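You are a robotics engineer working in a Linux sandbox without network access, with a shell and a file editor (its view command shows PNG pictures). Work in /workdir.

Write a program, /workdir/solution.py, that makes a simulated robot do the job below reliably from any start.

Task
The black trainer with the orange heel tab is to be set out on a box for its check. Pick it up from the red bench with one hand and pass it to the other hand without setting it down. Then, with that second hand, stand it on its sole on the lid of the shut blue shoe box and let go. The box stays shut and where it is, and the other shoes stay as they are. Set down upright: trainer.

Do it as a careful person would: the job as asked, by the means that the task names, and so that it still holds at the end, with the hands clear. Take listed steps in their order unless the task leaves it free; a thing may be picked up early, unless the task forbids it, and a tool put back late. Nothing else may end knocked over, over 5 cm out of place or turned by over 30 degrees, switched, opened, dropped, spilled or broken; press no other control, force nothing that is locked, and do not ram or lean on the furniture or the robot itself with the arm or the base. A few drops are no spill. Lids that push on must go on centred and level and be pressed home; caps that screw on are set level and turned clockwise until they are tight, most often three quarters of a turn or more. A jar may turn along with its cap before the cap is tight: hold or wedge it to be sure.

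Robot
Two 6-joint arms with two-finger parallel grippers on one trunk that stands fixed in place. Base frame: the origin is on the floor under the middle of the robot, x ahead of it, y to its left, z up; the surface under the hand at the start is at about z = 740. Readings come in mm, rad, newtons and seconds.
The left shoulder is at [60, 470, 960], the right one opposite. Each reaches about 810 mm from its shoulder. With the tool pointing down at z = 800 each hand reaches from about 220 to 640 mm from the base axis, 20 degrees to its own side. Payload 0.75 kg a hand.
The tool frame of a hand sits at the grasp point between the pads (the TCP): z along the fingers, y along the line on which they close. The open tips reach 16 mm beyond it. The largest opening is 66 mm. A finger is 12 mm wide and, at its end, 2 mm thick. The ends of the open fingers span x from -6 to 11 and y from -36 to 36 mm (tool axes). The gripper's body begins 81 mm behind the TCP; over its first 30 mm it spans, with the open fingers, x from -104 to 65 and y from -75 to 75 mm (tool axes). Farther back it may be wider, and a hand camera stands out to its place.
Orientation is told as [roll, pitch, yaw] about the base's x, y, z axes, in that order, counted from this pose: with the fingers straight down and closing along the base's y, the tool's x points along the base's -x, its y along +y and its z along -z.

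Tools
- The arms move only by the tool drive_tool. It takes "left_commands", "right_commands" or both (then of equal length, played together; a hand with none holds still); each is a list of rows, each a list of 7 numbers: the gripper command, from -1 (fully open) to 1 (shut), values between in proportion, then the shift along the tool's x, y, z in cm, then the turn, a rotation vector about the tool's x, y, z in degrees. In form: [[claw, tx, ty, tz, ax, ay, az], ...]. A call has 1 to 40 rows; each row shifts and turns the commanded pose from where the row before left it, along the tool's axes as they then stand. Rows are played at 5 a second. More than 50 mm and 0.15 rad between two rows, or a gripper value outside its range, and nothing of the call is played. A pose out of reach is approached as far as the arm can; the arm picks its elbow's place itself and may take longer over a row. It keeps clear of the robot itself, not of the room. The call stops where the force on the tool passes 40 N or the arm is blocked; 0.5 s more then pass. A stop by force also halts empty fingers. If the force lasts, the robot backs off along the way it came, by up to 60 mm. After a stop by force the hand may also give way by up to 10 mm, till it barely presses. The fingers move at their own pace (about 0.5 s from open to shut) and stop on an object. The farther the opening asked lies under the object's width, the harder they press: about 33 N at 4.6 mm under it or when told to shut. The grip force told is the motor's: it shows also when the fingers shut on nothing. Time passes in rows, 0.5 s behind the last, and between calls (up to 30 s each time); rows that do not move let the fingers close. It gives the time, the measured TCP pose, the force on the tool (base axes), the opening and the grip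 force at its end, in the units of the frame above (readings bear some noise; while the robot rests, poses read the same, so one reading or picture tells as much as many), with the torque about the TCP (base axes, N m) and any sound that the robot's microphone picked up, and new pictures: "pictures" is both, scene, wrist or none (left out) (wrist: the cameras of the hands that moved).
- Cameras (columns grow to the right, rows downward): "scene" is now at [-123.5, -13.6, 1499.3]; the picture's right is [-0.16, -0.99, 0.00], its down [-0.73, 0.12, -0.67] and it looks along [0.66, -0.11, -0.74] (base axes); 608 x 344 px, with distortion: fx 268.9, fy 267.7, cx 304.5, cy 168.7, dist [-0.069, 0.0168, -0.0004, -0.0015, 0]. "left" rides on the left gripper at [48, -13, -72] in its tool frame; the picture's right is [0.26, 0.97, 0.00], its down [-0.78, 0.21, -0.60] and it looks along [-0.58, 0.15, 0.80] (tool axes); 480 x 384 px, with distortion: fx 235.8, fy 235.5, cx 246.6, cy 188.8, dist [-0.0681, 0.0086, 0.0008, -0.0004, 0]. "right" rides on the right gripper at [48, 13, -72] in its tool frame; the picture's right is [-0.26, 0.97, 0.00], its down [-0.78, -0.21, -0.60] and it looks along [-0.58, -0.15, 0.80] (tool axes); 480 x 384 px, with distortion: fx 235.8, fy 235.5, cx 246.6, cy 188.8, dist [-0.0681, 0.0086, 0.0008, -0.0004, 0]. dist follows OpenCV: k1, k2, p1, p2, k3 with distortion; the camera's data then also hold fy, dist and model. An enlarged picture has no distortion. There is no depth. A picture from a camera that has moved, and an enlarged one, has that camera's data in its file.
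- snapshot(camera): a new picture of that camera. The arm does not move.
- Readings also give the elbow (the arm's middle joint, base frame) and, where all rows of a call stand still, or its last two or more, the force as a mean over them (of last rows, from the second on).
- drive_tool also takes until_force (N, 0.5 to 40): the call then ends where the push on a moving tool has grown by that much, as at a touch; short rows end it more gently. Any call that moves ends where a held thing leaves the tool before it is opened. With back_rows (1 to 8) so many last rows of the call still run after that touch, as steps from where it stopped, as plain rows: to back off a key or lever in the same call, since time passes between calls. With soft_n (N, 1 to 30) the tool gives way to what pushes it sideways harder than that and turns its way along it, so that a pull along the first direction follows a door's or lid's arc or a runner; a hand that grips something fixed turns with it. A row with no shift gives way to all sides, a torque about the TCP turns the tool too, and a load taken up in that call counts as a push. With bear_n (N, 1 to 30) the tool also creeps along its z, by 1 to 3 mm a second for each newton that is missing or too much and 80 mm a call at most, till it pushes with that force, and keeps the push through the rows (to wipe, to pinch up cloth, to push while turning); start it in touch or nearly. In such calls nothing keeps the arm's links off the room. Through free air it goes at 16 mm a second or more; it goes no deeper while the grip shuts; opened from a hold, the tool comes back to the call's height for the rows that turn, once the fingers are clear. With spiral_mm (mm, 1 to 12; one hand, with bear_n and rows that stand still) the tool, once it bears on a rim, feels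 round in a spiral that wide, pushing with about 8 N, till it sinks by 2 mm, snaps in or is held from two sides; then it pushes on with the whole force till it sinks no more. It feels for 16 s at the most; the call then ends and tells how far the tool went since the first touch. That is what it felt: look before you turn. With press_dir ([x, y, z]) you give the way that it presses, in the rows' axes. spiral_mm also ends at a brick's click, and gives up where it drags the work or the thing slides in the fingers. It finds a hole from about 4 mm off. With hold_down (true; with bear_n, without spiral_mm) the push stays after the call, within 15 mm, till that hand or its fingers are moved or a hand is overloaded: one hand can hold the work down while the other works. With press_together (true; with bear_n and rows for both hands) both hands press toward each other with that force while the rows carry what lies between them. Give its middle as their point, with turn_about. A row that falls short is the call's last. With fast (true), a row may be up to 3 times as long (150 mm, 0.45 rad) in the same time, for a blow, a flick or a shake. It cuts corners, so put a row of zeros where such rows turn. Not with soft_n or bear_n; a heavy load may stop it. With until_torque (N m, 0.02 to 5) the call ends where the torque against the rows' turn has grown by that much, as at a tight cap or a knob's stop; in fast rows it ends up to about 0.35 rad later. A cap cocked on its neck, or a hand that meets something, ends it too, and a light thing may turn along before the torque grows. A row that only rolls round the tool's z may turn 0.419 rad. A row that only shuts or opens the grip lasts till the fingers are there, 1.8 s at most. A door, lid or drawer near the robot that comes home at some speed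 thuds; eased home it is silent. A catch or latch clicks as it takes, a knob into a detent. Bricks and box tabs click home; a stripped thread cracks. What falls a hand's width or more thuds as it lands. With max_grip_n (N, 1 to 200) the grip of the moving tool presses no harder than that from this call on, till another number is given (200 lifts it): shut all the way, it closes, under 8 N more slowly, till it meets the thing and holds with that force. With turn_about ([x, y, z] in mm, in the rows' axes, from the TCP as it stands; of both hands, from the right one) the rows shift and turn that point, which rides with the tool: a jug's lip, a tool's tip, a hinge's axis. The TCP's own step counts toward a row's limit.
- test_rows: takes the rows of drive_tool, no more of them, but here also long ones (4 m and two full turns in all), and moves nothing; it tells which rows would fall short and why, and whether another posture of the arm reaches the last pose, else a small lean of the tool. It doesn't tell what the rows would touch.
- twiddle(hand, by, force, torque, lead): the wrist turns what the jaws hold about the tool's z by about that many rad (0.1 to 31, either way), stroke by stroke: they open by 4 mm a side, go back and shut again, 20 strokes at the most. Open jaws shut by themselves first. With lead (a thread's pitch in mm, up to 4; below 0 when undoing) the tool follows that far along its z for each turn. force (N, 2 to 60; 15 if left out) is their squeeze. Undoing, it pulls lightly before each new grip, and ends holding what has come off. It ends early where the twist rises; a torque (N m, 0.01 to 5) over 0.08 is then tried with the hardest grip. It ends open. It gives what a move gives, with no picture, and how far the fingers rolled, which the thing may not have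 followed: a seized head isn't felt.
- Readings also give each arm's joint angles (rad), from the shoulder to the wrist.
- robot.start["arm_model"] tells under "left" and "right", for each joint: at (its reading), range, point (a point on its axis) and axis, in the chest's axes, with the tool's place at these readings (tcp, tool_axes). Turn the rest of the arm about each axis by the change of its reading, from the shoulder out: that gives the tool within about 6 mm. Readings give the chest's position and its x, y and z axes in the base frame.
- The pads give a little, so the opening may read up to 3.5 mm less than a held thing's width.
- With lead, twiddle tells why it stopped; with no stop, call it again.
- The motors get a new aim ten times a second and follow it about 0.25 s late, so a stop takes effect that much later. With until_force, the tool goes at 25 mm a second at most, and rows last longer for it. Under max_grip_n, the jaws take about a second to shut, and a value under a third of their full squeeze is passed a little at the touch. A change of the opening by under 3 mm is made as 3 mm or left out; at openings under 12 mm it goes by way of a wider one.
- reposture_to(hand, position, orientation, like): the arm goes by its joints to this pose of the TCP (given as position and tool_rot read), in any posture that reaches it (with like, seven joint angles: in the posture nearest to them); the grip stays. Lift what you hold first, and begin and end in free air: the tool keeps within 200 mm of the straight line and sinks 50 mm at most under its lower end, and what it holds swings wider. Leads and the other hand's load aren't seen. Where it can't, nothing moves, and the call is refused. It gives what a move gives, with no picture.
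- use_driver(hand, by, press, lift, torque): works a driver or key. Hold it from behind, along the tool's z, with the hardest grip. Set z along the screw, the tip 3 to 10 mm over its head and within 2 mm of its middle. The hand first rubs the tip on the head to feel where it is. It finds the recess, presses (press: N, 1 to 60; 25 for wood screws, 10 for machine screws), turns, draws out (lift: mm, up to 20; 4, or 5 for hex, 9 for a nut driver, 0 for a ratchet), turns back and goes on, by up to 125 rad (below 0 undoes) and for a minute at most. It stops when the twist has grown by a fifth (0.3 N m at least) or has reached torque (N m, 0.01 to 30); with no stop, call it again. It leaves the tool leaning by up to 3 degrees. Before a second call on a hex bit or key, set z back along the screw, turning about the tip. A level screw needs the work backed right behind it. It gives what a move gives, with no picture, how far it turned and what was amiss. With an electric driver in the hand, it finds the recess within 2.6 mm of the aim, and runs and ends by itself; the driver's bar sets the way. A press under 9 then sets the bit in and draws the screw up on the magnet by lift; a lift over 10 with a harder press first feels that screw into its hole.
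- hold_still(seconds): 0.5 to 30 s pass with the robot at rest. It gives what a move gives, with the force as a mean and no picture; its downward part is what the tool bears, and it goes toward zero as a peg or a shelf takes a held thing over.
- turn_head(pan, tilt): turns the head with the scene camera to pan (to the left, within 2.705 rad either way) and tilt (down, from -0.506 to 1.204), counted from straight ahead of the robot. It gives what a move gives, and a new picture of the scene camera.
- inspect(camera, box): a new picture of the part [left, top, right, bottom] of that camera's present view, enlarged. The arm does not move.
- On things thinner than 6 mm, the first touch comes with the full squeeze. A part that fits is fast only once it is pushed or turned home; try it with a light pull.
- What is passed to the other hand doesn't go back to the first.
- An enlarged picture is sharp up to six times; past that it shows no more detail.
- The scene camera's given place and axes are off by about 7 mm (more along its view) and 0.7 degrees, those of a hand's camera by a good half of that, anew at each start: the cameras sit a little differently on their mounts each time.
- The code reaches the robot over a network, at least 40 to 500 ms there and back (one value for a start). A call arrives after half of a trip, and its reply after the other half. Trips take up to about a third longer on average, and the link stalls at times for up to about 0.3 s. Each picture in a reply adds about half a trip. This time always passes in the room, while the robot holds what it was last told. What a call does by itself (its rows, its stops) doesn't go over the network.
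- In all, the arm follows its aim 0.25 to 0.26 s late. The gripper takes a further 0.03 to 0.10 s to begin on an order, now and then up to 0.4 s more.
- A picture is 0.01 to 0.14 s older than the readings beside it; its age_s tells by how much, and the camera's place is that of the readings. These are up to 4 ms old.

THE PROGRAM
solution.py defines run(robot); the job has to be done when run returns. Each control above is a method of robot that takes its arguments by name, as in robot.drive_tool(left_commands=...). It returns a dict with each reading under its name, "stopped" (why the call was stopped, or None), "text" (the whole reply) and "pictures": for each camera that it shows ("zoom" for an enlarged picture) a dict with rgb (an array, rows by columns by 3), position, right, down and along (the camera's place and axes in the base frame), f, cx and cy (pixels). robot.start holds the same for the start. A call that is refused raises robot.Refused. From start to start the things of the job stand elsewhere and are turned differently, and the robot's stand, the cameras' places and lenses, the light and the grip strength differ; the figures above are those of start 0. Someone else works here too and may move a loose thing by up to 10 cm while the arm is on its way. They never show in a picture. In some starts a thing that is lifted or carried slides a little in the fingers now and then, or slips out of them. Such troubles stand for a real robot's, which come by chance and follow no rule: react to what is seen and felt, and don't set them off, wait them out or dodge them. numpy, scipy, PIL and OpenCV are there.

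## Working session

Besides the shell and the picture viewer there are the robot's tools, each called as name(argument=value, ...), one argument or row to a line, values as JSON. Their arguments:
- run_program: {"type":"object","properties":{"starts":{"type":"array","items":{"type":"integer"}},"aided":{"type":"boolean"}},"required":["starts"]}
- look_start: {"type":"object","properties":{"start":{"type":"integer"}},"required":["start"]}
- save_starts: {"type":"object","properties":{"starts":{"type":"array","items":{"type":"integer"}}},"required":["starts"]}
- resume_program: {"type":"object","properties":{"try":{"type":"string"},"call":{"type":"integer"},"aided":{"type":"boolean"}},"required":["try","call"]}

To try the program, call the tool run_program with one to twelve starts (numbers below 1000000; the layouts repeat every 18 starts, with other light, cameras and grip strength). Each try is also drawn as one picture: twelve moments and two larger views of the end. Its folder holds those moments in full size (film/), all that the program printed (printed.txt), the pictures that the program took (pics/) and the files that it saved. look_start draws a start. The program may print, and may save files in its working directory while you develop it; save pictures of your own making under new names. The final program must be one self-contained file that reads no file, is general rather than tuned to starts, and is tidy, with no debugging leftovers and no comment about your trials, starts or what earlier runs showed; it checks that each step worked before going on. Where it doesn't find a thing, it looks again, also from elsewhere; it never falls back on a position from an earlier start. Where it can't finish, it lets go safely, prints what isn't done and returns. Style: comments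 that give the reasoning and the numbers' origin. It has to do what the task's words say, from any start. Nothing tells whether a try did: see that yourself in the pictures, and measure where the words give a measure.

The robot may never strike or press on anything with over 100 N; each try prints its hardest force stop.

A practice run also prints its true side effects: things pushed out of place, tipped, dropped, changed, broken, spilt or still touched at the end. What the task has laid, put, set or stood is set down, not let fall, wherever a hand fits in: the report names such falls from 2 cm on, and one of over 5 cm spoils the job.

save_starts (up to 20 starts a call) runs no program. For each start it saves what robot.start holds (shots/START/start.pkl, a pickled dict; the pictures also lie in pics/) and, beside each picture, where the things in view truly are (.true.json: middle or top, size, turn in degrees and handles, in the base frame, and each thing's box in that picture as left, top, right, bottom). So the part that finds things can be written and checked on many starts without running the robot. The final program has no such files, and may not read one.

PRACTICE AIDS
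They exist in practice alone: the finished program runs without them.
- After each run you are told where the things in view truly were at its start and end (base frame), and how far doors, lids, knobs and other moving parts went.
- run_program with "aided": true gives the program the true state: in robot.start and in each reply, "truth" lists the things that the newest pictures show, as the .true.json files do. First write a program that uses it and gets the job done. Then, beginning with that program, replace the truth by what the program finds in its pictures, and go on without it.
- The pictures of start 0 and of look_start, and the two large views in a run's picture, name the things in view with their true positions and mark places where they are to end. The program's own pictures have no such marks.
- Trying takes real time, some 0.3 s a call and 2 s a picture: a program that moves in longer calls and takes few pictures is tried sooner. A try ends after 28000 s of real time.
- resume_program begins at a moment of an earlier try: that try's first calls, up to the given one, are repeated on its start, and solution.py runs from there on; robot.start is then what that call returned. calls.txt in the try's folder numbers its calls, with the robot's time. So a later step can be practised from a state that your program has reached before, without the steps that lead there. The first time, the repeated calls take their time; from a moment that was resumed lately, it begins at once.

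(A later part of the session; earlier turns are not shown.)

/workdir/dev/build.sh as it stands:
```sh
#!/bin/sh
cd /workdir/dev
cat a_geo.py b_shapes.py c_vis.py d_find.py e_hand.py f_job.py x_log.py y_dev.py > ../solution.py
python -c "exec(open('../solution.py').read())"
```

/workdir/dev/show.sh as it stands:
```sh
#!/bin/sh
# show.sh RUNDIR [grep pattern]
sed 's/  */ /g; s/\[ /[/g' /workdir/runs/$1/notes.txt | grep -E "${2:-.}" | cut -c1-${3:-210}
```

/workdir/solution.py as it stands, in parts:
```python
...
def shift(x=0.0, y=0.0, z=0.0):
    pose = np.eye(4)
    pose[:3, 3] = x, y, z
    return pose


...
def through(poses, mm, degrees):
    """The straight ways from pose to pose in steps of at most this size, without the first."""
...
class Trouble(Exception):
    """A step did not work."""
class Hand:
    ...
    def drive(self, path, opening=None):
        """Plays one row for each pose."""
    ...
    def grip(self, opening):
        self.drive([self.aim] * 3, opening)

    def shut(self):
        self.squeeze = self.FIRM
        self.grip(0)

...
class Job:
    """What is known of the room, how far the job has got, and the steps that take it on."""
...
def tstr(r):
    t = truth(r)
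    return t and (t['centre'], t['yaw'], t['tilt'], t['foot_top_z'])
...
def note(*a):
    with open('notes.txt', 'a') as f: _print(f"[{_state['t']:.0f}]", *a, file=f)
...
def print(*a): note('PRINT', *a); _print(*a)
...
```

```bash
cd /workdir; for r in 016_start24 017_start37 017_start39 018_start45 020_start24 020_start37 020_start39 021_start39; do echo == $r; dev/show.sh $r '.' 200 | grep -v follow | grep -B3 -A3 'REPLY.*held thing left' | cut -c1-200; tail -1 runs/$r/printed.txt; done; ls -d runs/*_start{24,37,39,45}
```

```text
== 016_start24
[50] m015 shoe 105 0.95 [439.5 269.3 742.5] ypr [-43.1 0.8 -2.4] moved [-2.3 -0.6 -1.5 -0.5 -0.8 -0.6] 
[50] miss (0, 0, 0) [-1.3 3.5 -2.7 0.5 0.3 -0.5]
[52] heel 13.3
[54] REPLY ["left joints allow a turn about the tool's z of: [1.222, -4.887]", 'stopped in row 7 (left hand): the held thing left the tool; the commanded pose is now the measured one']
[54] PRINT stopped in row 7 (left hand): the held thing left the tool; the commanded pose is now the measured one
[65] m016 shoe 32 -0.36 [418. 293.5 740.2] ypr [128.7 -0. -0. ] moved [6.5 -13.3 0.2 -0. -0. -1.3] ([424.0, 279.0, 792.0], -45.0, 0, [740.0, 844.0])
[65] m017 shoe 143 0.83 [414.2 282.4 746.8] ypr [-45.2 -0. 0. ] moved [-0.4 3.2 6.8 0. -0. 4.8] ([424.0, 279.0, 792.0], -45.0, 0, [740.0, 844.0])
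done
== 017_start37
[50] m018 shoe 80 1.00 [481.1 380.6 765.2] ypr [139.6 2.7 5.1] moved [0. 0.4 -1.2 2.1 2.9 -4.2] 
[50] slide [-0.6 1.5 -0.9 3. 3.4 -3.2] 13.3
[50] goal [390. 216.5 980. ] ypr [-125. -30. -0.]
[54] REPLY ["left joints allow a turn about the tool's z of: [1.571, -4.363]", 'stopped in row 14 (left hand): the held thing left the tool; the commanded pose is now the measured one']
[54] PRINT stopped in row 14 (left hand): the held thing left the tool; the commanded pose is now the measured one
[63] m019 shoe 152 0.83 [589.1 295.3 751.4] ypr [161.4 0.7 -0.5] moved [-1.3 0.5 11.4 -0.5 0.8 -8.6] ([585.0, 295.0, 792.0], 163.0, 0, [740.0, 844.0])
[63] m020 shoe 47 -0.18 [604.3 286.8 742.8] ypr [-11.5 -0.4 0.1] moved [17.7 -6.3 2.8 0.1 -0.4 -1.5] ([585.0, 295.0, 792.0], 163.0, 0, [740.0, 844.0])
--
[84] m029 shoe 42 0.64 [584.3 306.9 753.3] ypr [160.2 6.3 1. ] moved [2.4 -2.6 -2.2 -1.8 6.4 -0.1] 
[84] slide [-2.1 5. -0.9 6.5 -1.6 -0.7] 9.2
[84] goal [390. 176.5 980. ] ypr [-140. -30. -0.]
[88] REPLY ["left joints allow a turn about the tool's z of: [1.396, -4.538]", 'stopped in row 4 (left hand): the held thing left the tool; the commanded pose is now the measured one']
[88] PRINT stopped in row 4 (left hand): the held thing left the tool; the commanded pose is now the measured one
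[97] m030 shoe 150 0.83 [591.6 297.8 751.2] ypr [162.9 0.6 -0.5] moved [-3.2 -2.4 11.2 -0.5 0.6 -7.1] ([587.0, 297.0, 792.0], 164.0, 0, [740.0, 844.0])
[97] m031 shoe 49 -0.23 [600.5 296.7 746.3] ypr [-17. -0.3 -0.1] moved [12.2 2.8 6.3 -0.1 -0.3 -7. ] ([587.0, 297.0, 792.0], 164.0, 0, [740.0, 844.0])
done
== 017_start39
[55] m021 shoe 68 0.83 [437. 45.4 766.1] ypr [141.2 4. -3.2] moved [-1.7 -2.5 0.4 -3.4 6.5 -2. ] 
[55] slide [-2. 0.5 -0.7 6.4 -1.9 -3.7] 13.0
[55] goal [390. 115.6 980. ] ypr [-140. -30. -0.]
[59] REPLY ["left joints allow a turn about the tool's z of: [1.571, -4.363]", 'stopped in row 8 (left hand): the held thing left the tool; the commanded pose is now the measured one']
[59] PRINT stopped in row 8 (left hand): the held thing left the tool; the commanded pose is now the measured one
[68] m022 shoe 185 0.97 [469. 7.1 727. ] ypr [144. -0.8 0.1] moved [-8.2 -3.7 -13. 0.1 -0.8 -6. ] ([486.0, 12.0, 792.0], 144.0, 0, [740.0, 844.0])
[68] m023 shoe 99 0.14 [472.6 -8. 740.6] ypr [-25.6 -0.2 0.1] moved [18.9 -7.5 0.6 0.1 -0.2 4.4] ([486.0, 12.0, 792.0], 144.0, 0, [740.0, 844.0])
NOT DONE
== 018_start45
[53] miss (0, 0, -24) [0.5 -2.7 -0.7 -0.2 0.5 0.3]
[56] m017 shoe 105 0.99 [373.7 334.7 731.8] ypr [-54.6 7.6 0.9] moved [2.6 -3.8 -1.6 -0.7 -0. -0.1] 
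[56] miss (0, 0, 0) [1.7 -3. -0.2 0.1 0.7 -0.3]
[60] REPLY ["left joints allow a turn about the tool's z of: [1.047, -4.887]", 'stopped in row 6 (left hand): the held thing left the tool; the commanded pose is now the measured one']
[60] RESULT 60 20 stopped in row 6 (left hand): the held thing left the tool; the commanded pose is now the measured one
[72] m018 shoe 33 -0.51 [377.6 345.9 741.7] ypr [127.6 -0. 0. ] moved [-1.2 -16.8 1.7 0. -0. -2.4] ([373.0, 341.0, 792.0], -45.0, 0, [740.0, 844.0])
[72] m019 shoe 142 0.79 [376.2 339.2 743.2] ypr [-46.6 0.1 0.1] moved [5.4 11.4 3.2 0.1 0.1 3.4] ([373.0, 341.0, 792.0], -45.0, 0, [740.0, 844.0])
== 020_start24
[88] miss (0, 0, -40) [-1.3 3.7 -0. 0.2 1. -0.4]
[90] m022 shoe 216 0.81 [348.6 338.5 739.2] ypr [-40.1 -0.2 2.6] moved [-1.7 -1.6 0.1 -1.4 -0.4 -0.2] 
[90] miss (0, 0, 0) [-2. 1.6 0.4 -1.4 0.6 -0.9]
[107] REPLY ["left joints allow a turn about the tool's z of: [2.967, -3.142]", 'stops so far: 1, the hardest at 40 N', 'stopped in row 2 (left hand): the held thing left the tool; the commanded pose 
[107] RESULT -30 64 15 200 [-2. 1.6 0.4] [6.6, -2.8, 1.1] w58.1 f32.7 ([347.0, 337.0, 792.0], -39.0, 0, [740.0, 844.0]) drag 57.7 ([298.0, 386.0, 792.0], -39.0, 1, [739.0, 845.0]) back 57.7 ([339.0, 3
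[113] m023 shoe 154 0.96 [346.7 350.4 738.5] ypr [-39.1 0.5 3.6] moved [-8.5 6.4 -0.7 0.9 0.7 0.9] 
[116] m024 shoe 173 0.98 [344.6 346.8 737.4] ypr [-39.7 0.7 3.9] moved [0.8 -4.2 -0.7 0.4 0.1 -0.6] 
--
[152] miss (0, 0, -40) [-1.3 2.9 1.2 0.1 0.4 -0.5]
[155] m031 shoe 196 0.87 [340.2 344.4 737.6] ypr [-40.6 0.2 3.2] moved [0.7 -0.6 0.3 -1.8 0.4 -0.3] 
[155] miss (0, 0, 0) [0.8 0.2 0.7 -1.7 -0.3 -1.1]
[160] REPLY ["left joints allow a turn about the tool's z of: [2.967, -3.142]", 'stops so far: 1, the hardest at 40 N', 'stopped in row 6 (left hand): the held thing left the tool; the commanded pose 
[160] RESULT 58 20 stopped in row 6 (left hand): the held thing left the tool; the commanded pose is now the measured one
[170] m032 shoe 44 -0.22 [304.5 374.5 740.8] ypr [127.4 -0. -0. ] moved [12.4 4.7 0.8 -0. -0. -2.6] ([318.0, 359.0, 792.0], -30.0, 0, [740.0, 844.0])
[170] m033 shoe 119 0.65 [314.2 363.9 740.2] ypr [-30.5 0.2 0.1] moved [1.9 -4. 0.2 0. 0.2 19.5] ([318.0, 359.0, 792.0], -30.0, 0, [740.0, 844.0])
== 020_start37
[18] miss (0, 0, -40) [-1.8 -0. -1.7 0.1 -0.8 0.2]
[20] m009 shoe 239 0.91 [537.8 382.1 741.3] ypr [146.5 -2.8 -0.5] moved [-1.9 -0.9 -0.6 0.8 0.6 -0.1] 
[20] miss (0, 0, 0) [0.7 -2.1 -2. -0.7 0.5 0.2]
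[33] REPLY ["left joints allow a turn about the tool's z of: [2.618, -3.316]", 'stopped in row 7 (left hand): the held thing left the tool; the commanded pose is now the measured one']
[33] RESULT -10 62 0 200 [0.7 -2.1 -2. ] [-9.6, 2.3, 2.0] w54.8 f26.2 ([540.0, 378.0, 792.0], 149.0, 0, [740.0, 844.0]) drag 49.2 ([500.0, 416.0, 792.0], 147.0, 0, [740.0, 844.0]) back 47.4 ([542.0, 3
[39] m010 shoe 161 0.97 [532.6 382. 740. ] ypr [148.6 -2.9 -1. ] moved [4. 3.1 -1.5 -0.4 -0.2 2.1] 
[42] m011 shoe 169 0.98 [535. 382.6 740. ] ypr [148.8 -3.4 -1.3] moved [-2.3 -1.5 -0.1 -0.3 -0.5 0.2] 
--
[44] miss (0, 0, -40) [-0.6 0.8 1.1 0.5 0.1 0.4]
[46] m013 shoe 218 0.88 [540. 380.7 740. ] ypr [148.9 -2.2 -0.9] moved [-5.2 -1.6 -0.6 0.9 1.4 -0.1] 
[46] miss (0, 0, 0) [3.2 -1.9 -2.2 -1.2 1.3 0.2]
[51] REPLY ["left joints allow a turn about the tool's z of: [2.443, -3.491]", 'stopped in row 7 (left hand): the held thing left the tool; the commanded pose is now the measured one']
[51] RESULT 62 15 stopped in row 7 (left hand): the held thing left the tool; the commanded pose is now the measured one
[60] m014 shoe 151 0.90 [530.7 400.2 753.3] ypr [146.5 0.6 -0.4] moved [8.8 3. 13.3 -0.3 0.6 -13.5] ([527.0, 401.0, 792.0], 147.0, 0, [740.0, 844.0])
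[60] m015 shoe 40 -0.12 [555.7 391.1 741.4] ypr [-15.8 -0. 0.1] moved [17.8 -3. 1.4 0.1 -0. 4.2] ([527.0, 401.0, 792.0], 147.0, 0, [740.0, 844.0])
--
[69] miss (0, 0, -40) [-0.9 0.6 0.4 -0.1 -0.5 -0.1]
[71] m020 shoe 200 0.89 [528.2 400.8 740.2] ypr [146.2 -1.7 -2.2] moved [-7.7 -0.9 -0. -0.5 1.6 0.8] 
[71] miss (0, 0, 0) [5.9 0.1 -1.6 0.6 1.4 0.6]
[81] REPLY ["left joints allow a turn about the tool's z of: [2.443, -3.491]", 'stopped in row 5 (left hand): the held thing left the tool; the commanded pose is now the measured one']
[81] RESULT -30 64 15 200 [5.9 0.1 -1.6] [6.6, -0.7, 3.2] w57.0 f26.5 ([526.0, 400.0, 792.0], 147.0, 0, [740.0, 844.0]) drag 55.1 ([479.0, 440.0, 792.0], 147.0, 0, [740.0, 844.0]) back 52.9 ([527.0, 4
[86] m021 shoe 153 0.98 [521.6 405.9 740.4] ypr [145. -3.6 -1.9] moved [6.6 -0.1 -1. 0.2 -1.9 -1.3] 
[89] m022 shoe 157 0.96 [522.7 406.5 741. ] ypr [144.8 -3.6 -1.5] moved [-0.6 -1.4 0.6 0.4 0. -0.2] 
--
[119] miss (0, 0, -40) [-2.3 -1.9 1.2 0.3 0.4 0.3]
[121] m028 shoe 197 0.82 [522.7 402. 739.9] ypr [145.3 -2.5 -1.6] moved [-7.4 -1.2 -0.3 -0.1 0.6 0.9] 
[121] miss (0, 0, 0) [4.4 -0.4 -2.4 0.5 0.5 0.8]
[125] REPLY ["left joints allow a turn about the tool's z of: [2.094, -3.84]", 'stopped in row 3 (left hand): the held thing left the tool; the commanded pose is now the measured one']
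[125] RESULT 58 20 stopped in row 3 (left hand): the held thing left the tool; the commanded pose is now the measured one
[133] m029 shoe 152 0.89 [527.3 402.2 754. ] ypr [146.3 0.6 -0.3] moved [-1.8 -3.6 14. -0.3 0.6 -3.7] ([524.0, 403.0, 792.0], 147.0, 0, [740.0, 844.0])
[133] m030 shoe 42 -0.28 [546.3 397.3 741.6] ypr [-24.2 0.1 0. ] moved [20.7 8.8 1.6 0. 0.1 5.8] ([524.0, 403.0, 792.0], 147.0, 0, [740.0, 844.0])
== 020_start39
[48] miss (0, 0, -40) [-2. -0.4 0.8 0. -0. 0.1]
[50] m014 shoe 256 0.98 [373.7 68.6 740.2] ypr [143.3 1.2 1.6] moved [-7.4 -3.4 -1. 1.2 1.7 -0.4] 
[50] miss (0, 0, 0) [6.2 -3.5 -2.8 -1.3 2. -0.1]
[56] REPLY ["left joints allow a turn about the tool's z of: [3.491, -2.618]", 'stops so far: 1, the hardest at 47 N', 'stopped in row 8 (left hand): the held thing left the tool; the commanded pose i
[56] RESULT 62 15 stopped in row 8 (left hand): the held thing left the tool; the commanded pose is now the measured one
[66] m015 shoe 176 0.98 [345.4 89.6 726.5] ypr [139.1 -0.4 0.1] moved [2. -10.8 -13.5 0.1 -0.4 -0.9] ([358.0, 96.0, 792.0], 140.0, 0, [740.0, 844.0])
[66] m016 shoe 85 0.27 [346.1 75.9 738.4] ypr [-28.8 0.2 0.1] moved [7.3 0.8 -1.6 0.1 0.2 11.2] ([358.0, 96.0, 792.0], 140.0, 0, [740.0, 844.0])
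--
[77] miss (0, 0, -40) [2.5 -1.4 4. -0. 0.6 -0. ]
[79] m022 shoe 241 0.98 [359.1 84.4 739.3] ypr [140.5 1.8 1.3] moved [-5.1 -2.1 -1. 1.1 2. -0.4] 
[79] miss (0, 0, 0) [1.5 -4.8 -4.1 -1. 1.6 -0.2]
[89] REPLY ["left joints allow a turn about the tool's z of: [3.316, -2.618]", 'stops so far: 1, the hardest at 47 N', 'stopped in row 5 (left hand): the held thing left the tool; the commanded pose i
[89] RESULT -30 64 15 200 [1.5 -4.8 -4.1] [5.6, -9.5, 0.8] w56.1 f27.1 ([357.0, 94.0, 792.0], 139.0, 0, [740.0, 844.0]) drag 55.9 ([309.0, 144.0, 792.0], 139.0, 0, [740.0, 844.0]) back 55.9 ([355.0, 9
[95] m023 shoe 162 0.99 [353.5 83.7 743.6] ypr [140. -0.1 0.4] moved [1.8 5.4 3.2 -0.9 -2. -0.4] 
[97] m024 shoe 166 0.97 [353.1 85.3 741.6] ypr [140. -0.5 0.4] moved [1. -1. -2.3 -0. -0.4 -0. ] 
--
[127] miss (0, 0, -40) [-0.2 -1.1 -0.8 0.5 0.6 0. ]
[129] m030 shoe 228 0.93 [359.8 84.1 742.5] ypr [140.8 0.7 0.4] moved [-5.1 -2.2 -0.9 0.8 0.5 0.4] 
[129] miss (0, 0, 0) [4.4 -1.2 -1.6 -0.6 0.4 0.6]
[133] REPLY ["left joints allow a turn about the tool's z of: [3.665, -2.443]", 'stops so far: 1, the hardest at 47 N', 'stopped in row 9 (left hand): the held thing left the tool; the commanded pose 
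[133] RESULT 58 20 stopped in row 9 (left hand): the held thing left the tool; the commanded pose is now the measured one
[143] m031 shoe 148 0.84 [308.6 120. 731.6] ypr [137.3 -0. -0.1] moved [-1.4 -11.6 -8.4 -0.1 -0. -2.7] ([325.0, 126.0, 792.0], 138.0, 0, [740.0, 844.0])
[143] m032 shoe 72 0.33 [307.2 108.6 742.5] ypr [-31.4 -0.2 0.3] moved [7.7 2.1 2.5 0.3 -0.2 8.6] ([325.0, 126.0, 792.0], 138.0, 0, [740.0, 844.0])
== 021_start39
[92] m028 shoe 66 0.71 [392.3 65.8 769.3] ypr [141.5 6.3 3.2] moved [5.6 1.7 -2.4 -1.2 5.8 -0.6] 
[92] slide [2. 7.7 0. 5.8 -0.9 -0.4] 21.8
[92] goal [390. 215.7 980. ] ypr [-125. -30. 0.]
[96] REPLY ["left joints allow a turn about the tool's z of: [1.571, -4.363]", 'stops so far: 1, the hardest at 40 N', 'stopped in row 8 (left hand): the held thing left the tool; the commanded pose i
[96] PRINT stopped in row 8 (left hand): the held thing left the tool; the commanded pose is now the measured one
[106] m029 shoe 184 0.98 [421.9 36.7 726.5] ypr [141.5 -0.7 0.2] moved [-6.2 -9. -13.5 0.2 -0.7 -8.5] ([437.0, 42.0, 792.0], 142.0, 0, [740.0, 844.0])
[106] m030 shoe 90 0.10 [422. 22.6 741.2] ypr [-27.5 -0.2 0.2] moved [13.3 -3.2 1.2 0.2 -0.2 2.5] ([437.0, 42.0, 792.0], 142.0, 0, [740.0, 844.0])
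done
runs/016_start24
runs/017_start37
runs/017_start39
runs/017_start45
runs/018_start37
runs/018_start39
runs/018_start45
runs/019_start24
runs/019_start37
runs/019_start39
runs/019_start45
runs/020_start24
runs/020_start37
runs/020_start39
runs/021_start24
runs/021_start37
runs/021_start39
runs/021_start45
runs/023_start24
runs/026_start39
runs/028_start24
```

```bash
cd /workdir/dev && cat > z_lose.py <<'P'

_carry = Job.carry
def _forced(self, way, mm=25):
    st = _state
    st['c'] = st.get('c', 0) + 1
    case = int(abs(self.robot.start['left_position'][0]) * 10) % 4
    lose = None
    if not st.get('lost'):
        if case == 0 and st['c'] == 2: lose = way[:1]
        if case == 1 and st['c'] == 2: lose = way
        if case == 2 and st['c'] == 3: lose = way[:1]
        if case == 3 and st['c'] == 3: lose = way
    if lose is None: return _carry(self, way, mm)
    st['lost'] = True
    _carry(self, lose, mm)
    h = self.holder
    note('before', tstr(self.robot.snapshot(camera='scene')))
    h.grip(66)
    h.drive(through([h.aim, h.aim @ shift(z=-60)], 30, 5))
    h.shut()
    note('after', tstr(self.robot.snapshot(camera='scene')))
    raise Trouble(f'forced loss, case {case}')
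Job.carry = _forced
P
./build.sh; cat z_lose.py >> ../solution.py; cd ..; python - <<'P'
import pickle,glob
for f in sorted(glob.glob('shots/*/start.pkl'),key=lambda s:int(s.split('/')[1])):
    s=pickle.load(open(f,'rb')); print(f.split('/')[1], int(abs(s['left_position'][0])*10)%4, end=' | ')
P
```

```text
0 1 | 1 2 | 2 3 | 3 3 | 4 3 | 5 1 | 6 0 | 7 0 | 8 2 | 9 3 | 10 0 | 11 3 | 12 2 | 13 1 | 14 1 | 15 2 | 16 2 | 17 3 | 
```

run_program(
  starts=[0,1,2,3,4,5,6,7,8,10,12,13],
  aided=true,
)

```text
start 0: the program ran to its end; ended at 227 s after 95 calls; force stops 0; side effects: none; picture: runs/036_start0/film.png
truly, at the start (base frame, mm): orange-tabbed trainer middle [424.0, 211.0, 792.0], turned 105.0 degrees; box lid middle [512.0, -150.0, 842.0], turned 0.0 degrees; shoe box middle [512.0, -150.0, 798.0], turned 0.0 degrees; gym shoe middle [472.0, 448.0, 790.0], turned 0.0 degrees
truly, at the end (base frame, mm): orange-tabbed trainer middle [484.0, -148.0, 911.0], turned 179.0 degrees; box lid middle [512.0, -150.0, 842.0], turned 0.0 degrees; gym shoe middle [472.0, 448.0, 790.0], turned 0.0 degrees
Looking again: forced loss, case 1.
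The trainer has been passed on and stands on the lid.

start 1: the program ran to its end; ended at 542 s after 410 calls; force stops 0; side effects: shoe orange l is still touched; shoe orange l was dropped, not set down; picture: runs/036_start1/film.png
truly, at the start (base frame, mm): orange-tabbed trainer middle [542.0, 379.0, 792.0], turned 149.0 degrees; box lid middle [460.0, -24.0, 842.0], turned 0.0 degrees; shoe box middle [460.0, -24.0, 798.0], turned 0.0 degrees; gym shoe middle [420.0, 574.0, 790.0], turned 0.0 degrees
truly, at the end (base frame, mm): orange-tabbed trainer middle [266.0, 82.0, 841.0], turned -143.0 degrees; box lid middle [462.0, -29.0, 842.0], turned 2.0 degrees; gym shoe middle [420.0, 574.0, 790.0], turned 0.0 degrees; scrubbing brush middle [387.0, -829.0, 782.0], turned -10.0 degrees
Looking again: forced loss, case 2.
Looking again: the trainer is out of the right hand's reach.
Looking again: the upright trainer is not to be seen.
Looking again: the upright trainer is not to be seen.
Looking again: the upright trainer is not to be seen.
Looking again: the upright trainer is not to be seen.
Looking again: the upright trainer is not to be seen.
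Looking again: the upright trainer is not to be seen.
Looking again: the upright trainer is not to be seen.
Looking again: the upright trainer is not to be seen.
Looking again: the trainer is out of the right hand's reach.
Looking again: the trainer is out of the right hand's reach.
Looking again: the trainer is out of the right hand's reach.
Looking again: the trainer is out of the right hand's reach.
Looking again: the trainer is out of the right hand's reach.
Not done: the trainer has not been seen to stand on the lid.

start 2: the program ran to its end; ended at 220 s after 123 calls; force stops 0; side effects: none; picture: runs/036_start2/film.png
truly, at the start (base frame, mm): orange-tabbed trainer middle [485.0, 216.0, 792.0], turned -64.0 degrees; box lid middle [410.0, -97.0, 842.0], turned 0.0 degrees; shoe box middle [410.0, -97.0, 798.0], turned 0.0 degrees; gym shoe middle [370.0, 501.0, 790.0], turned 0.0 degrees; trail shoe middle [788.0, 231.0, 1017.0], turned 1.0 degrees; green-striped trainer middle [781.0, 232.0, 1187.0], turned 0.0 degrees; trail shoe middle [790.0, 118.0, 1017.0], turned -1.0 degrees
truly, at the end (base frame, mm): orange-tabbed trainer middle [408.0, -97.0, 911.0], turned 179.0 degrees; box lid middle [410.0, -97.0, 842.0], turned 0.0 degrees; gym shoe middle [370.0, 501.0, 790.0], turned 0.0 degrees
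Looking again: the trainer is not where the left hand expects it.
Looking again: forced loss, case 3.
Looking again: stopped in row 11 (right hand): the held thing left the tool; the commanded pose is now the measured one.
Looking again: the upright trainer is not to be seen.
The trainer has been passed on and stands on the lid.

start 3: the program ran to its end; ended at 117 s after 61 calls; force stops 0; side effects: none; picture: runs/036_start3/film.png
truly, at the start (base frame, mm): orange-tabbed trainer middle [371.0, 83.0, 792.0], turned 143.0 degrees; box lid middle [511.0, -200.0, 842.0], turned 0.0 degrees; shoe box middle [511.0, -200.0, 798.0], turned 0.0 degrees; gym shoe middle [471.0, 398.0, 790.0], turned 0.0 degrees
truly, at the end (base frame, mm): orange-tabbed trainer middle [464.0, -182.0, 911.0], turned -178.0 degrees; box lid middle [511.0, -200.0, 842.0], turned 0.0 degrees; gym shoe middle [471.0, 398.0, 790.0], turned 0.0 degrees
Looking again: forced loss, case 3.
The trainer has been passed on and stands on the lid.

start 4: the program ran to its end; ended at 180 s after 82 calls; force stops 0; side effects: none; picture: runs/036_start4/film.png
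truly, at the start (base frame, mm): orange-tabbed trainer middle [414.0, 309.0, 792.0], turned -102.0 degrees; box lid middle [410.0, -82.0, 842.0], turned 0.0 degrees; shoe box middle [410.0, -82.0, 798.0], turned 0.0 degrees; gym shoe middle [370.0, 516.0, 790.0], turned 0.0 degrees
truly, at the end (base frame, mm): orange-tabbed trainer middle [445.0, -79.0, 911.0], turned 180.0 degrees; box lid middle [413.0, -83.0, 842.0], turned 0.0 degrees; gym shoe middle [370.0, 516.0, 790.0], turned 0.0 degrees
Looking again: forced loss, case 3.
Looking again: the trainer is not to be seen in the right hand.
Looking again: the trainer is not to be seen in the right hand.
Looking again: the trainer is not to be seen in the right hand.
Looking again: stopped in row 13 (right hand): the held thing left the tool; the commanded pose is now the measured one.
The trainer has been passed on and stands on the lid.

start 5: the program ran to its end; ended at 940 s after 540 calls; force stops 0; side effects: shoe orange l tipped; shoe orange l was dropped, not set down; orange-tabbed trainer was let fall 25 cm into its place; picture: runs/036_start5/film.png
truly, at the start (base frame, mm): orange-tabbed trainer middle [362.0, 286.0, 792.0], turned -44.0 degrees; box lid middle [460.0, -12.0, 842.0], turned 0.0 degrees; shoe box middle [460.0, -12.0, 798.0], turned 0.0 degrees
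truly, at the end (base frame, mm): orange-tabbed trainer middle [288.0, 191.0, 770.0], turned -140.0 degrees; box lid middle [460.0, -12.0, 842.0], turned 0.0 degrees; gym shoe middle [420.0, 586.0, 790.0], turned 0.0 degrees
Looking again: forced loss, case 1.
Looking again: the upright trainer is not to be seen.
Looking again: the upright trainer is not to be seen.
Looking again: the upright trainer is not to be seen.
Looking again: the upright trainer is not to be seen.
Looking again: the upright trainer is not to be seen.
Looking again: the upright trainer is not to be seen.
Looking again: the upright trainer is not to be seen.
Looking again: the upright trainer is not to be seen.
Looking again: the upright trainer is not to be seen.
Looking again: the upright trainer is not to be seen.
Looking again: the upright trainer is not to be seen.
Looking again: the upright trainer is not to be seen.
Looking again: the upright trainer is not to be seen.
Looking again: the upright trainer is not to be seen.
Looking again: the upright trainer is not to be seen.
Not done: the trainer has not been passed to the other hand.
Not done: the trainer has not been seen to stand on the lid.

start 6: the program ran to its end; ended at 172 s after 93 calls; force stops 0; side effects: none; picture: runs/036_start6/film.png
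truly, at the start (base frame, mm): orange-tabbed trainer middle [395.0, 296.0, 792.0], turned -39.0 degrees; box lid middle [510.0, -61.0, 842.0], turned 0.0 degrees; shoe box middle [510.0, -61.0, 798.0], turned 0.0 degrees; gym shoe middle [470.0, 537.0, 790.0], turned 0.0 degrees
truly, at the end (base frame, mm): orange-tabbed trainer middle [505.0, -62.0, 911.0], turned -179.0 degrees; box lid middle [510.0, -61.0, 842.0], turned 0.0 degrees; gym shoe middle [470.0, 537.0, 790.0], turned 0.0 degrees; scrubbing brush middle [437.0, -830.0, 782.0], turned -10.0 degrees
Looking again: forced loss, case 0.
The trainer has been passed on and stands on the lid.

start 7: the program ran to its end; ended at 179 s after 95 calls; force stops 0; side effects: none; picture: runs/036_start7/film.png
truly, at the start (base frame, mm): orange-tabbed trainer middle [345.0, 154.0, 792.0], turned 110.0 degrees; box lid middle [403.0, -150.0, 842.0], turned 0.0 degrees; shoe box middle [403.0, -150.0, 798.0], turned 0.0 degrees; gym shoe middle [363.0, 448.0, 790.0], turned 0.0 degrees
truly, at the end (base frame, mm): orange-tabbed trainer middle [406.0, -156.0, 911.0], turned -179.0 degrees; box lid middle [403.0, -150.0, 842.0], turned 0.0 degrees; gym shoe middle [363.0, 448.0, 790.0], turned 0.0 degrees
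Looking again: forced loss, case 0.
The trainer has been passed on and stands on the lid.

start 8: the program ran to its end; ended at 806 s after 560 calls; force stops 0; side effects: shoe orange l tipped; shoe orange l is still touched; picture: runs/036_start8/film.png
truly, at the start (base frame, mm): orange-tabbed trainer middle [396.0, 370.0, 792.0], turned -155.0 degrees; box lid middle [460.0, -35.0, 842.0], turned 0.0 degrees; shoe box middle [460.0, -35.0, 798.0], turned 0.0 degrees
truly, at the end (base frame, mm): orange-tabbed trainer middle [205.0, 95.0, 739.0], turned -87.0 degrees; box lid middle [460.0, -36.0, 842.0], turned 0.0 degrees; gym shoe middle [420.0, 563.0, 790.0], turned 0.0 degrees
Looking again: forced loss, case 2.
Looking again: the upright trainer is not to be seen.
Looking again: the upright trainer is not to be seen.
Looking again: the upright trainer is not to be seen.
Looking again: the upright trainer is not to be seen.
Looking again: the upright trainer is not to be seen.
Looking again: the upright trainer is not to be seen.
Looking again: the upright trainer is not to be seen.
Looking again: the upright trainer is not to be seen.
Looking again: the upright trainer is not to be seen.
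Looking again: the upright trainer is not to be seen.
Looking again: the upright trainer is not to be seen.
Looking again: the upright trainer is not to be seen.
Looking again: the upright trainer is not to be seen.
Looking again: the upright trainer is not to be seen.
Looking again: the upright trainer is not to be seen.
Not done: the trainer has not been seen to stand on the lid.

start 10: the program ran to its end; ended at 188 s after 96 calls; force stops 0; side effects: none; picture: runs/036_start10/film.png
truly, at the start (base frame, mm): orange-tabbed trainer middle [392.0, 139.0, 792.0], turned 169.0 degrees; box lid middle [460.0, -289.0, 842.0], turned 0.0 degrees; shoe box middle [460.0, -289.0, 798.0], turned 0.0 degrees; gym shoe middle [420.0, 309.0, 790.0], turned 0.0 degrees
truly, at the end (base frame, mm): orange-tabbed trainer middle [455.0, -271.0, 911.0], turned -178.0 degrees; box lid middle [460.0, -289.0, 842.0], turned 0.0 degrees; gym shoe middle [420.0, 309.0, 790.0], turned 0.0 degrees; scrubbing brush middle [387.0, -829.0, 782.0], turned -10.0 degrees; shoe box middle [460.0, -289.0, 798.0], turned 0.0 degrees
Looking again: forced loss, case 0.
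Looking again: the way is out of the right arm's reach.
Looking again: the way is out of the right arm's reach.
Looking again: the way is out of the right arm's reach.
Looking again: the way is out of the right arm's reach.
Looking again: the way is out of the right arm's reach.
Looking again: the way is out of the right arm's reach.
Looking again: the way is out of the right arm's reach.
Looking again: the way is out of the right arm's reach.
Looking again: the way is out of the right arm's reach.
Looking again: the way is out of the right arm's reach.
Looking again: the way is out of the right arm's reach.
Looking again: the way is out of the right arm's reach.
Looking again: the way is out of the right arm's reach.
Looking again: the way is out of the right arm's reach.
Looking again: the way is out of the right arm's reach.
Not done: the trainer has not been seen to stand on the lid.

start 12: the program ran to its end; ended at 191 s after 153 calls; force stops 0; side effects: shoe orange l was dropped, not set down; orange-tabbed trainer was let fall 17 cm into its place; picture: runs/036_start12/film.png
truly, at the start (base frame, mm): orange-tabbed trainer middle [357.0, 158.0, 792.0], turned 24.0 degrees; box lid middle [460.0, -229.0, 842.0], turned 0.0 degrees; shoe box middle [460.0, -229.0, 798.0], turned 0.0 degrees
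truly, at the end (base frame, mm): orange-tabbed trainer middle [307.0, 47.0, 792.0], turned -113.0 degrees; box lid middle [460.0, -229.0, 842.0], turned 0.0 degrees; gym shoe middle [420.0, 369.0, 790.0], turned 0.0 degrees
Looking again: forced loss, case 2.
Looking again: the trainer is out of the right hand's reach.
Looking again: the trainer is out of the right hand's reach.
Looking again: the trainer is out of the right hand's reach.
Looking again: the trainer is out of the right hand's reach.
Looking again: the trainer is out of the right hand's reach.
Looking again: the trainer is out of the right hand's reach.
Looking again: the trainer is out of the right hand's reach.
Looking again: the trainer is out of the right hand's reach.
Looking again: the trainer is out of the right hand's reach.
Looking again: the trainer is out of the right hand's reach.
Looking again: the trainer is out of the right hand's reach.
Looking again: the trainer is out of the right hand's reach.
Looking again: the trainer is out of the right hand's reach.
Looking again: the trainer is out of the right hand's reach.
Looking again: the trainer is out of the right hand's reach.
Not done: the trainer has not been seen to stand on the lid.

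start 13: the program ran to its end; ended at 192 s after 97 calls; force stops 0; side effects: none; picture: runs/036_start13/film.png
truly, at the start (base frame, mm): orange-tabbed trainer middle [468.0, 113.0, 792.0], turned 97.0 degrees; box lid middle [420.0, -200.0, 842.0], turned 0.0 degrees; shoe box middle [420.0, -200.0, 798.0], turned 0.0 degrees; gym shoe middle [380.0, 398.0, 790.0], turned 0.0 degrees
truly, at the end (base frame, mm): orange-tabbed trainer middle [424.0, -202.0, 911.0], turned 179.0 degrees; box lid middle [420.0, -200.0, 842.0], turned 0.0 degrees; gym shoe middle [380.0, 398.0, 790.0], turned 0.0 degrees
Looking again: forced loss, case 1.
The trainer has been passed on and stands on the lid.
```

```bash
cd /workdir; dev/show.sh 036_start10 '.' 250 | awk '/\] toe /{p=1} p' | head -50
```

```text
[133] toe 42.1
[138] follow l 8 [0.6 -0.7 1.5 0.2 0.4 -0.2] short [0.1 -0.1 -0.2 0.2 -0.1 0.2] [0.5 -1.9 -0.5 0.6 -0.1 -0.9] [-0.5 0.8 0.1 0.3 0.3 0.3] q [-21.6 15. 70.2 -13. 100.3 11.7] fw [1. 1. 0. 0.2 1. 0. ] F [4.0, -3.2, -0.3]
[141] follow l 9 [3.7 2. -2.1 0.6 -1.1 -0.1] short [-1.4 1.1 -0.5 0.9 0.3 -1.2] [0.5 -1.2 -0.5 0.6 0.1 -0.9] [-1.3 0.8 -0.2 0.8 0.3 -0.4] q [16.3 -20.4 105.1 0. 95.3 16.3] fw [1. 0. 1. 1. 0. 1.] F [-2.4, -1.7, -0.3]
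[141] kept -0.84
[141] m036 shoe 193 0.74 [341.9 140.1 975.4] ypr [-117.5 -35.4 3.3] moved [-0.3 -0.2 -3.3 2.2 -2.5 0.1] 
[141] slide [0.4 -2.6 -1. 2.5 -0.2 2.2] 40.7
[141] PRINT Looking again: the way is out of the right arm's reach.
[141] kept 0.68
[141] m037 shoe 180 0.70 [342. 140. 975.] ypr [-117.5 -35.5 3.4] moved [-0.2 0.1 -0.3 0.1 -0.1 0. ] 
[141] slide [0. 0. 0. 0. -0. 0.] 40.7
[141] PRINT Looking again: the way is out of the right arm's reach.
[141] kept 0.68
[141] m038 shoe 179 0.70 [342. 140. 974.7] ypr [-117.6 -35.5 3.5] moved [-0.4 0. -0.6 0.2 -0.1 -0. ] 
[141] slide [0. 0. 0. -0. -0. 0.] 40.7
[141] PRINT Looking again: the way is out of the right arm's reach.
[141] kept 0.65
[141] m039 shoe 181 0.71 [341.7 140. 974.3] ypr [-117.5 -35.5 3.5] moved [-0.5 -0.2 -0.9 0.2 -0.1 0. ] 
[141] slide [0. 0. 0. -0. 0. 0.] 40.7
[141] PRINT Looking again: the way is out of the right arm's reach.
[141] kept 0.59
[141] m040 shoe 207 0.82 [341.8 140. 973.9] ypr [-117.6 -35.6 3.6] moved [-0.8 -0.2 -1.1 0.3 -0.1 -0. ] 
[141] slide [0.2 -1. -0.9 0.1 -0.1 0.3] 40.7
[141] PRINT Looking again: the way is out of the right arm's reach.
[141] kept 0.71
[141] m041 shoe 181 0.72 [341.8 139.9 974. ] ypr [-117.6 -35.6 3.5] moved [0. 0.1 0. -0.1 -0. 0. ] 
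[141] slide [0. 0. 0. -0. -0. -0.] 40.7
[141] PRINT Looking again: the way is out of the right arm's reach.
[141] kept 0.82
[141] slide [-0. 0. 0. 0. -0. -0.] 40.7
[141] PRINT Looking again: the way is out of the right arm's reach.
[141] kept 0.76
[141] slide [0. 0. 0. -0. 0. 0.] 40.7
[141] PRINT Looking again: the way is out of the right arm's reach.
[141] kept 0.81
[141] slide [0. 0. 0. -0. 0. 0.] 40.7
[141] PRINT Looking again: the way is out of the right arm's reach.
[141] kept 0.7
[141] m042 shoe 181 0.72 [342. 140. 973.5] ypr [-117.6 -35.7 3.6] moved [-0.4 0.2 -0.1 -0. -0.1 0. ] 
[141] slide [0. 0. 0. -0. 0. 0.] 40.7
[141] PRINT Looking again: the way is out of the right arm's reach.
[141] kept 0.79
[141] slide [0. 0. 0. -0. 0. 0.] 40.7
[141] PRINT Looking again: the way is out of the right arm's reach.
[141] kept 0.69
[141] m043 shoe 180 0.71 [341.9 140. 973.2] ypr [-117.5 -35.7 3.6] moved [-0.6 0.1 -0.3 0. -0.1 0.1] 
[141] slide [0. 0. 0. -0. 0. 0.] 40.7
[141] PRINT Looking again: the way is out of the right arm's reach.
[141] kept 0.73
[141] m044 shoe 190 0.75 [341.8 139.9 973.1] ypr [-117.6 -35.7 3.5] moved [-0.6 0.1 -0.4 -0.1 -0.2 0.1] 
[141] slide [0. 0. 0. -0. 0. 0.] 40.7
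```

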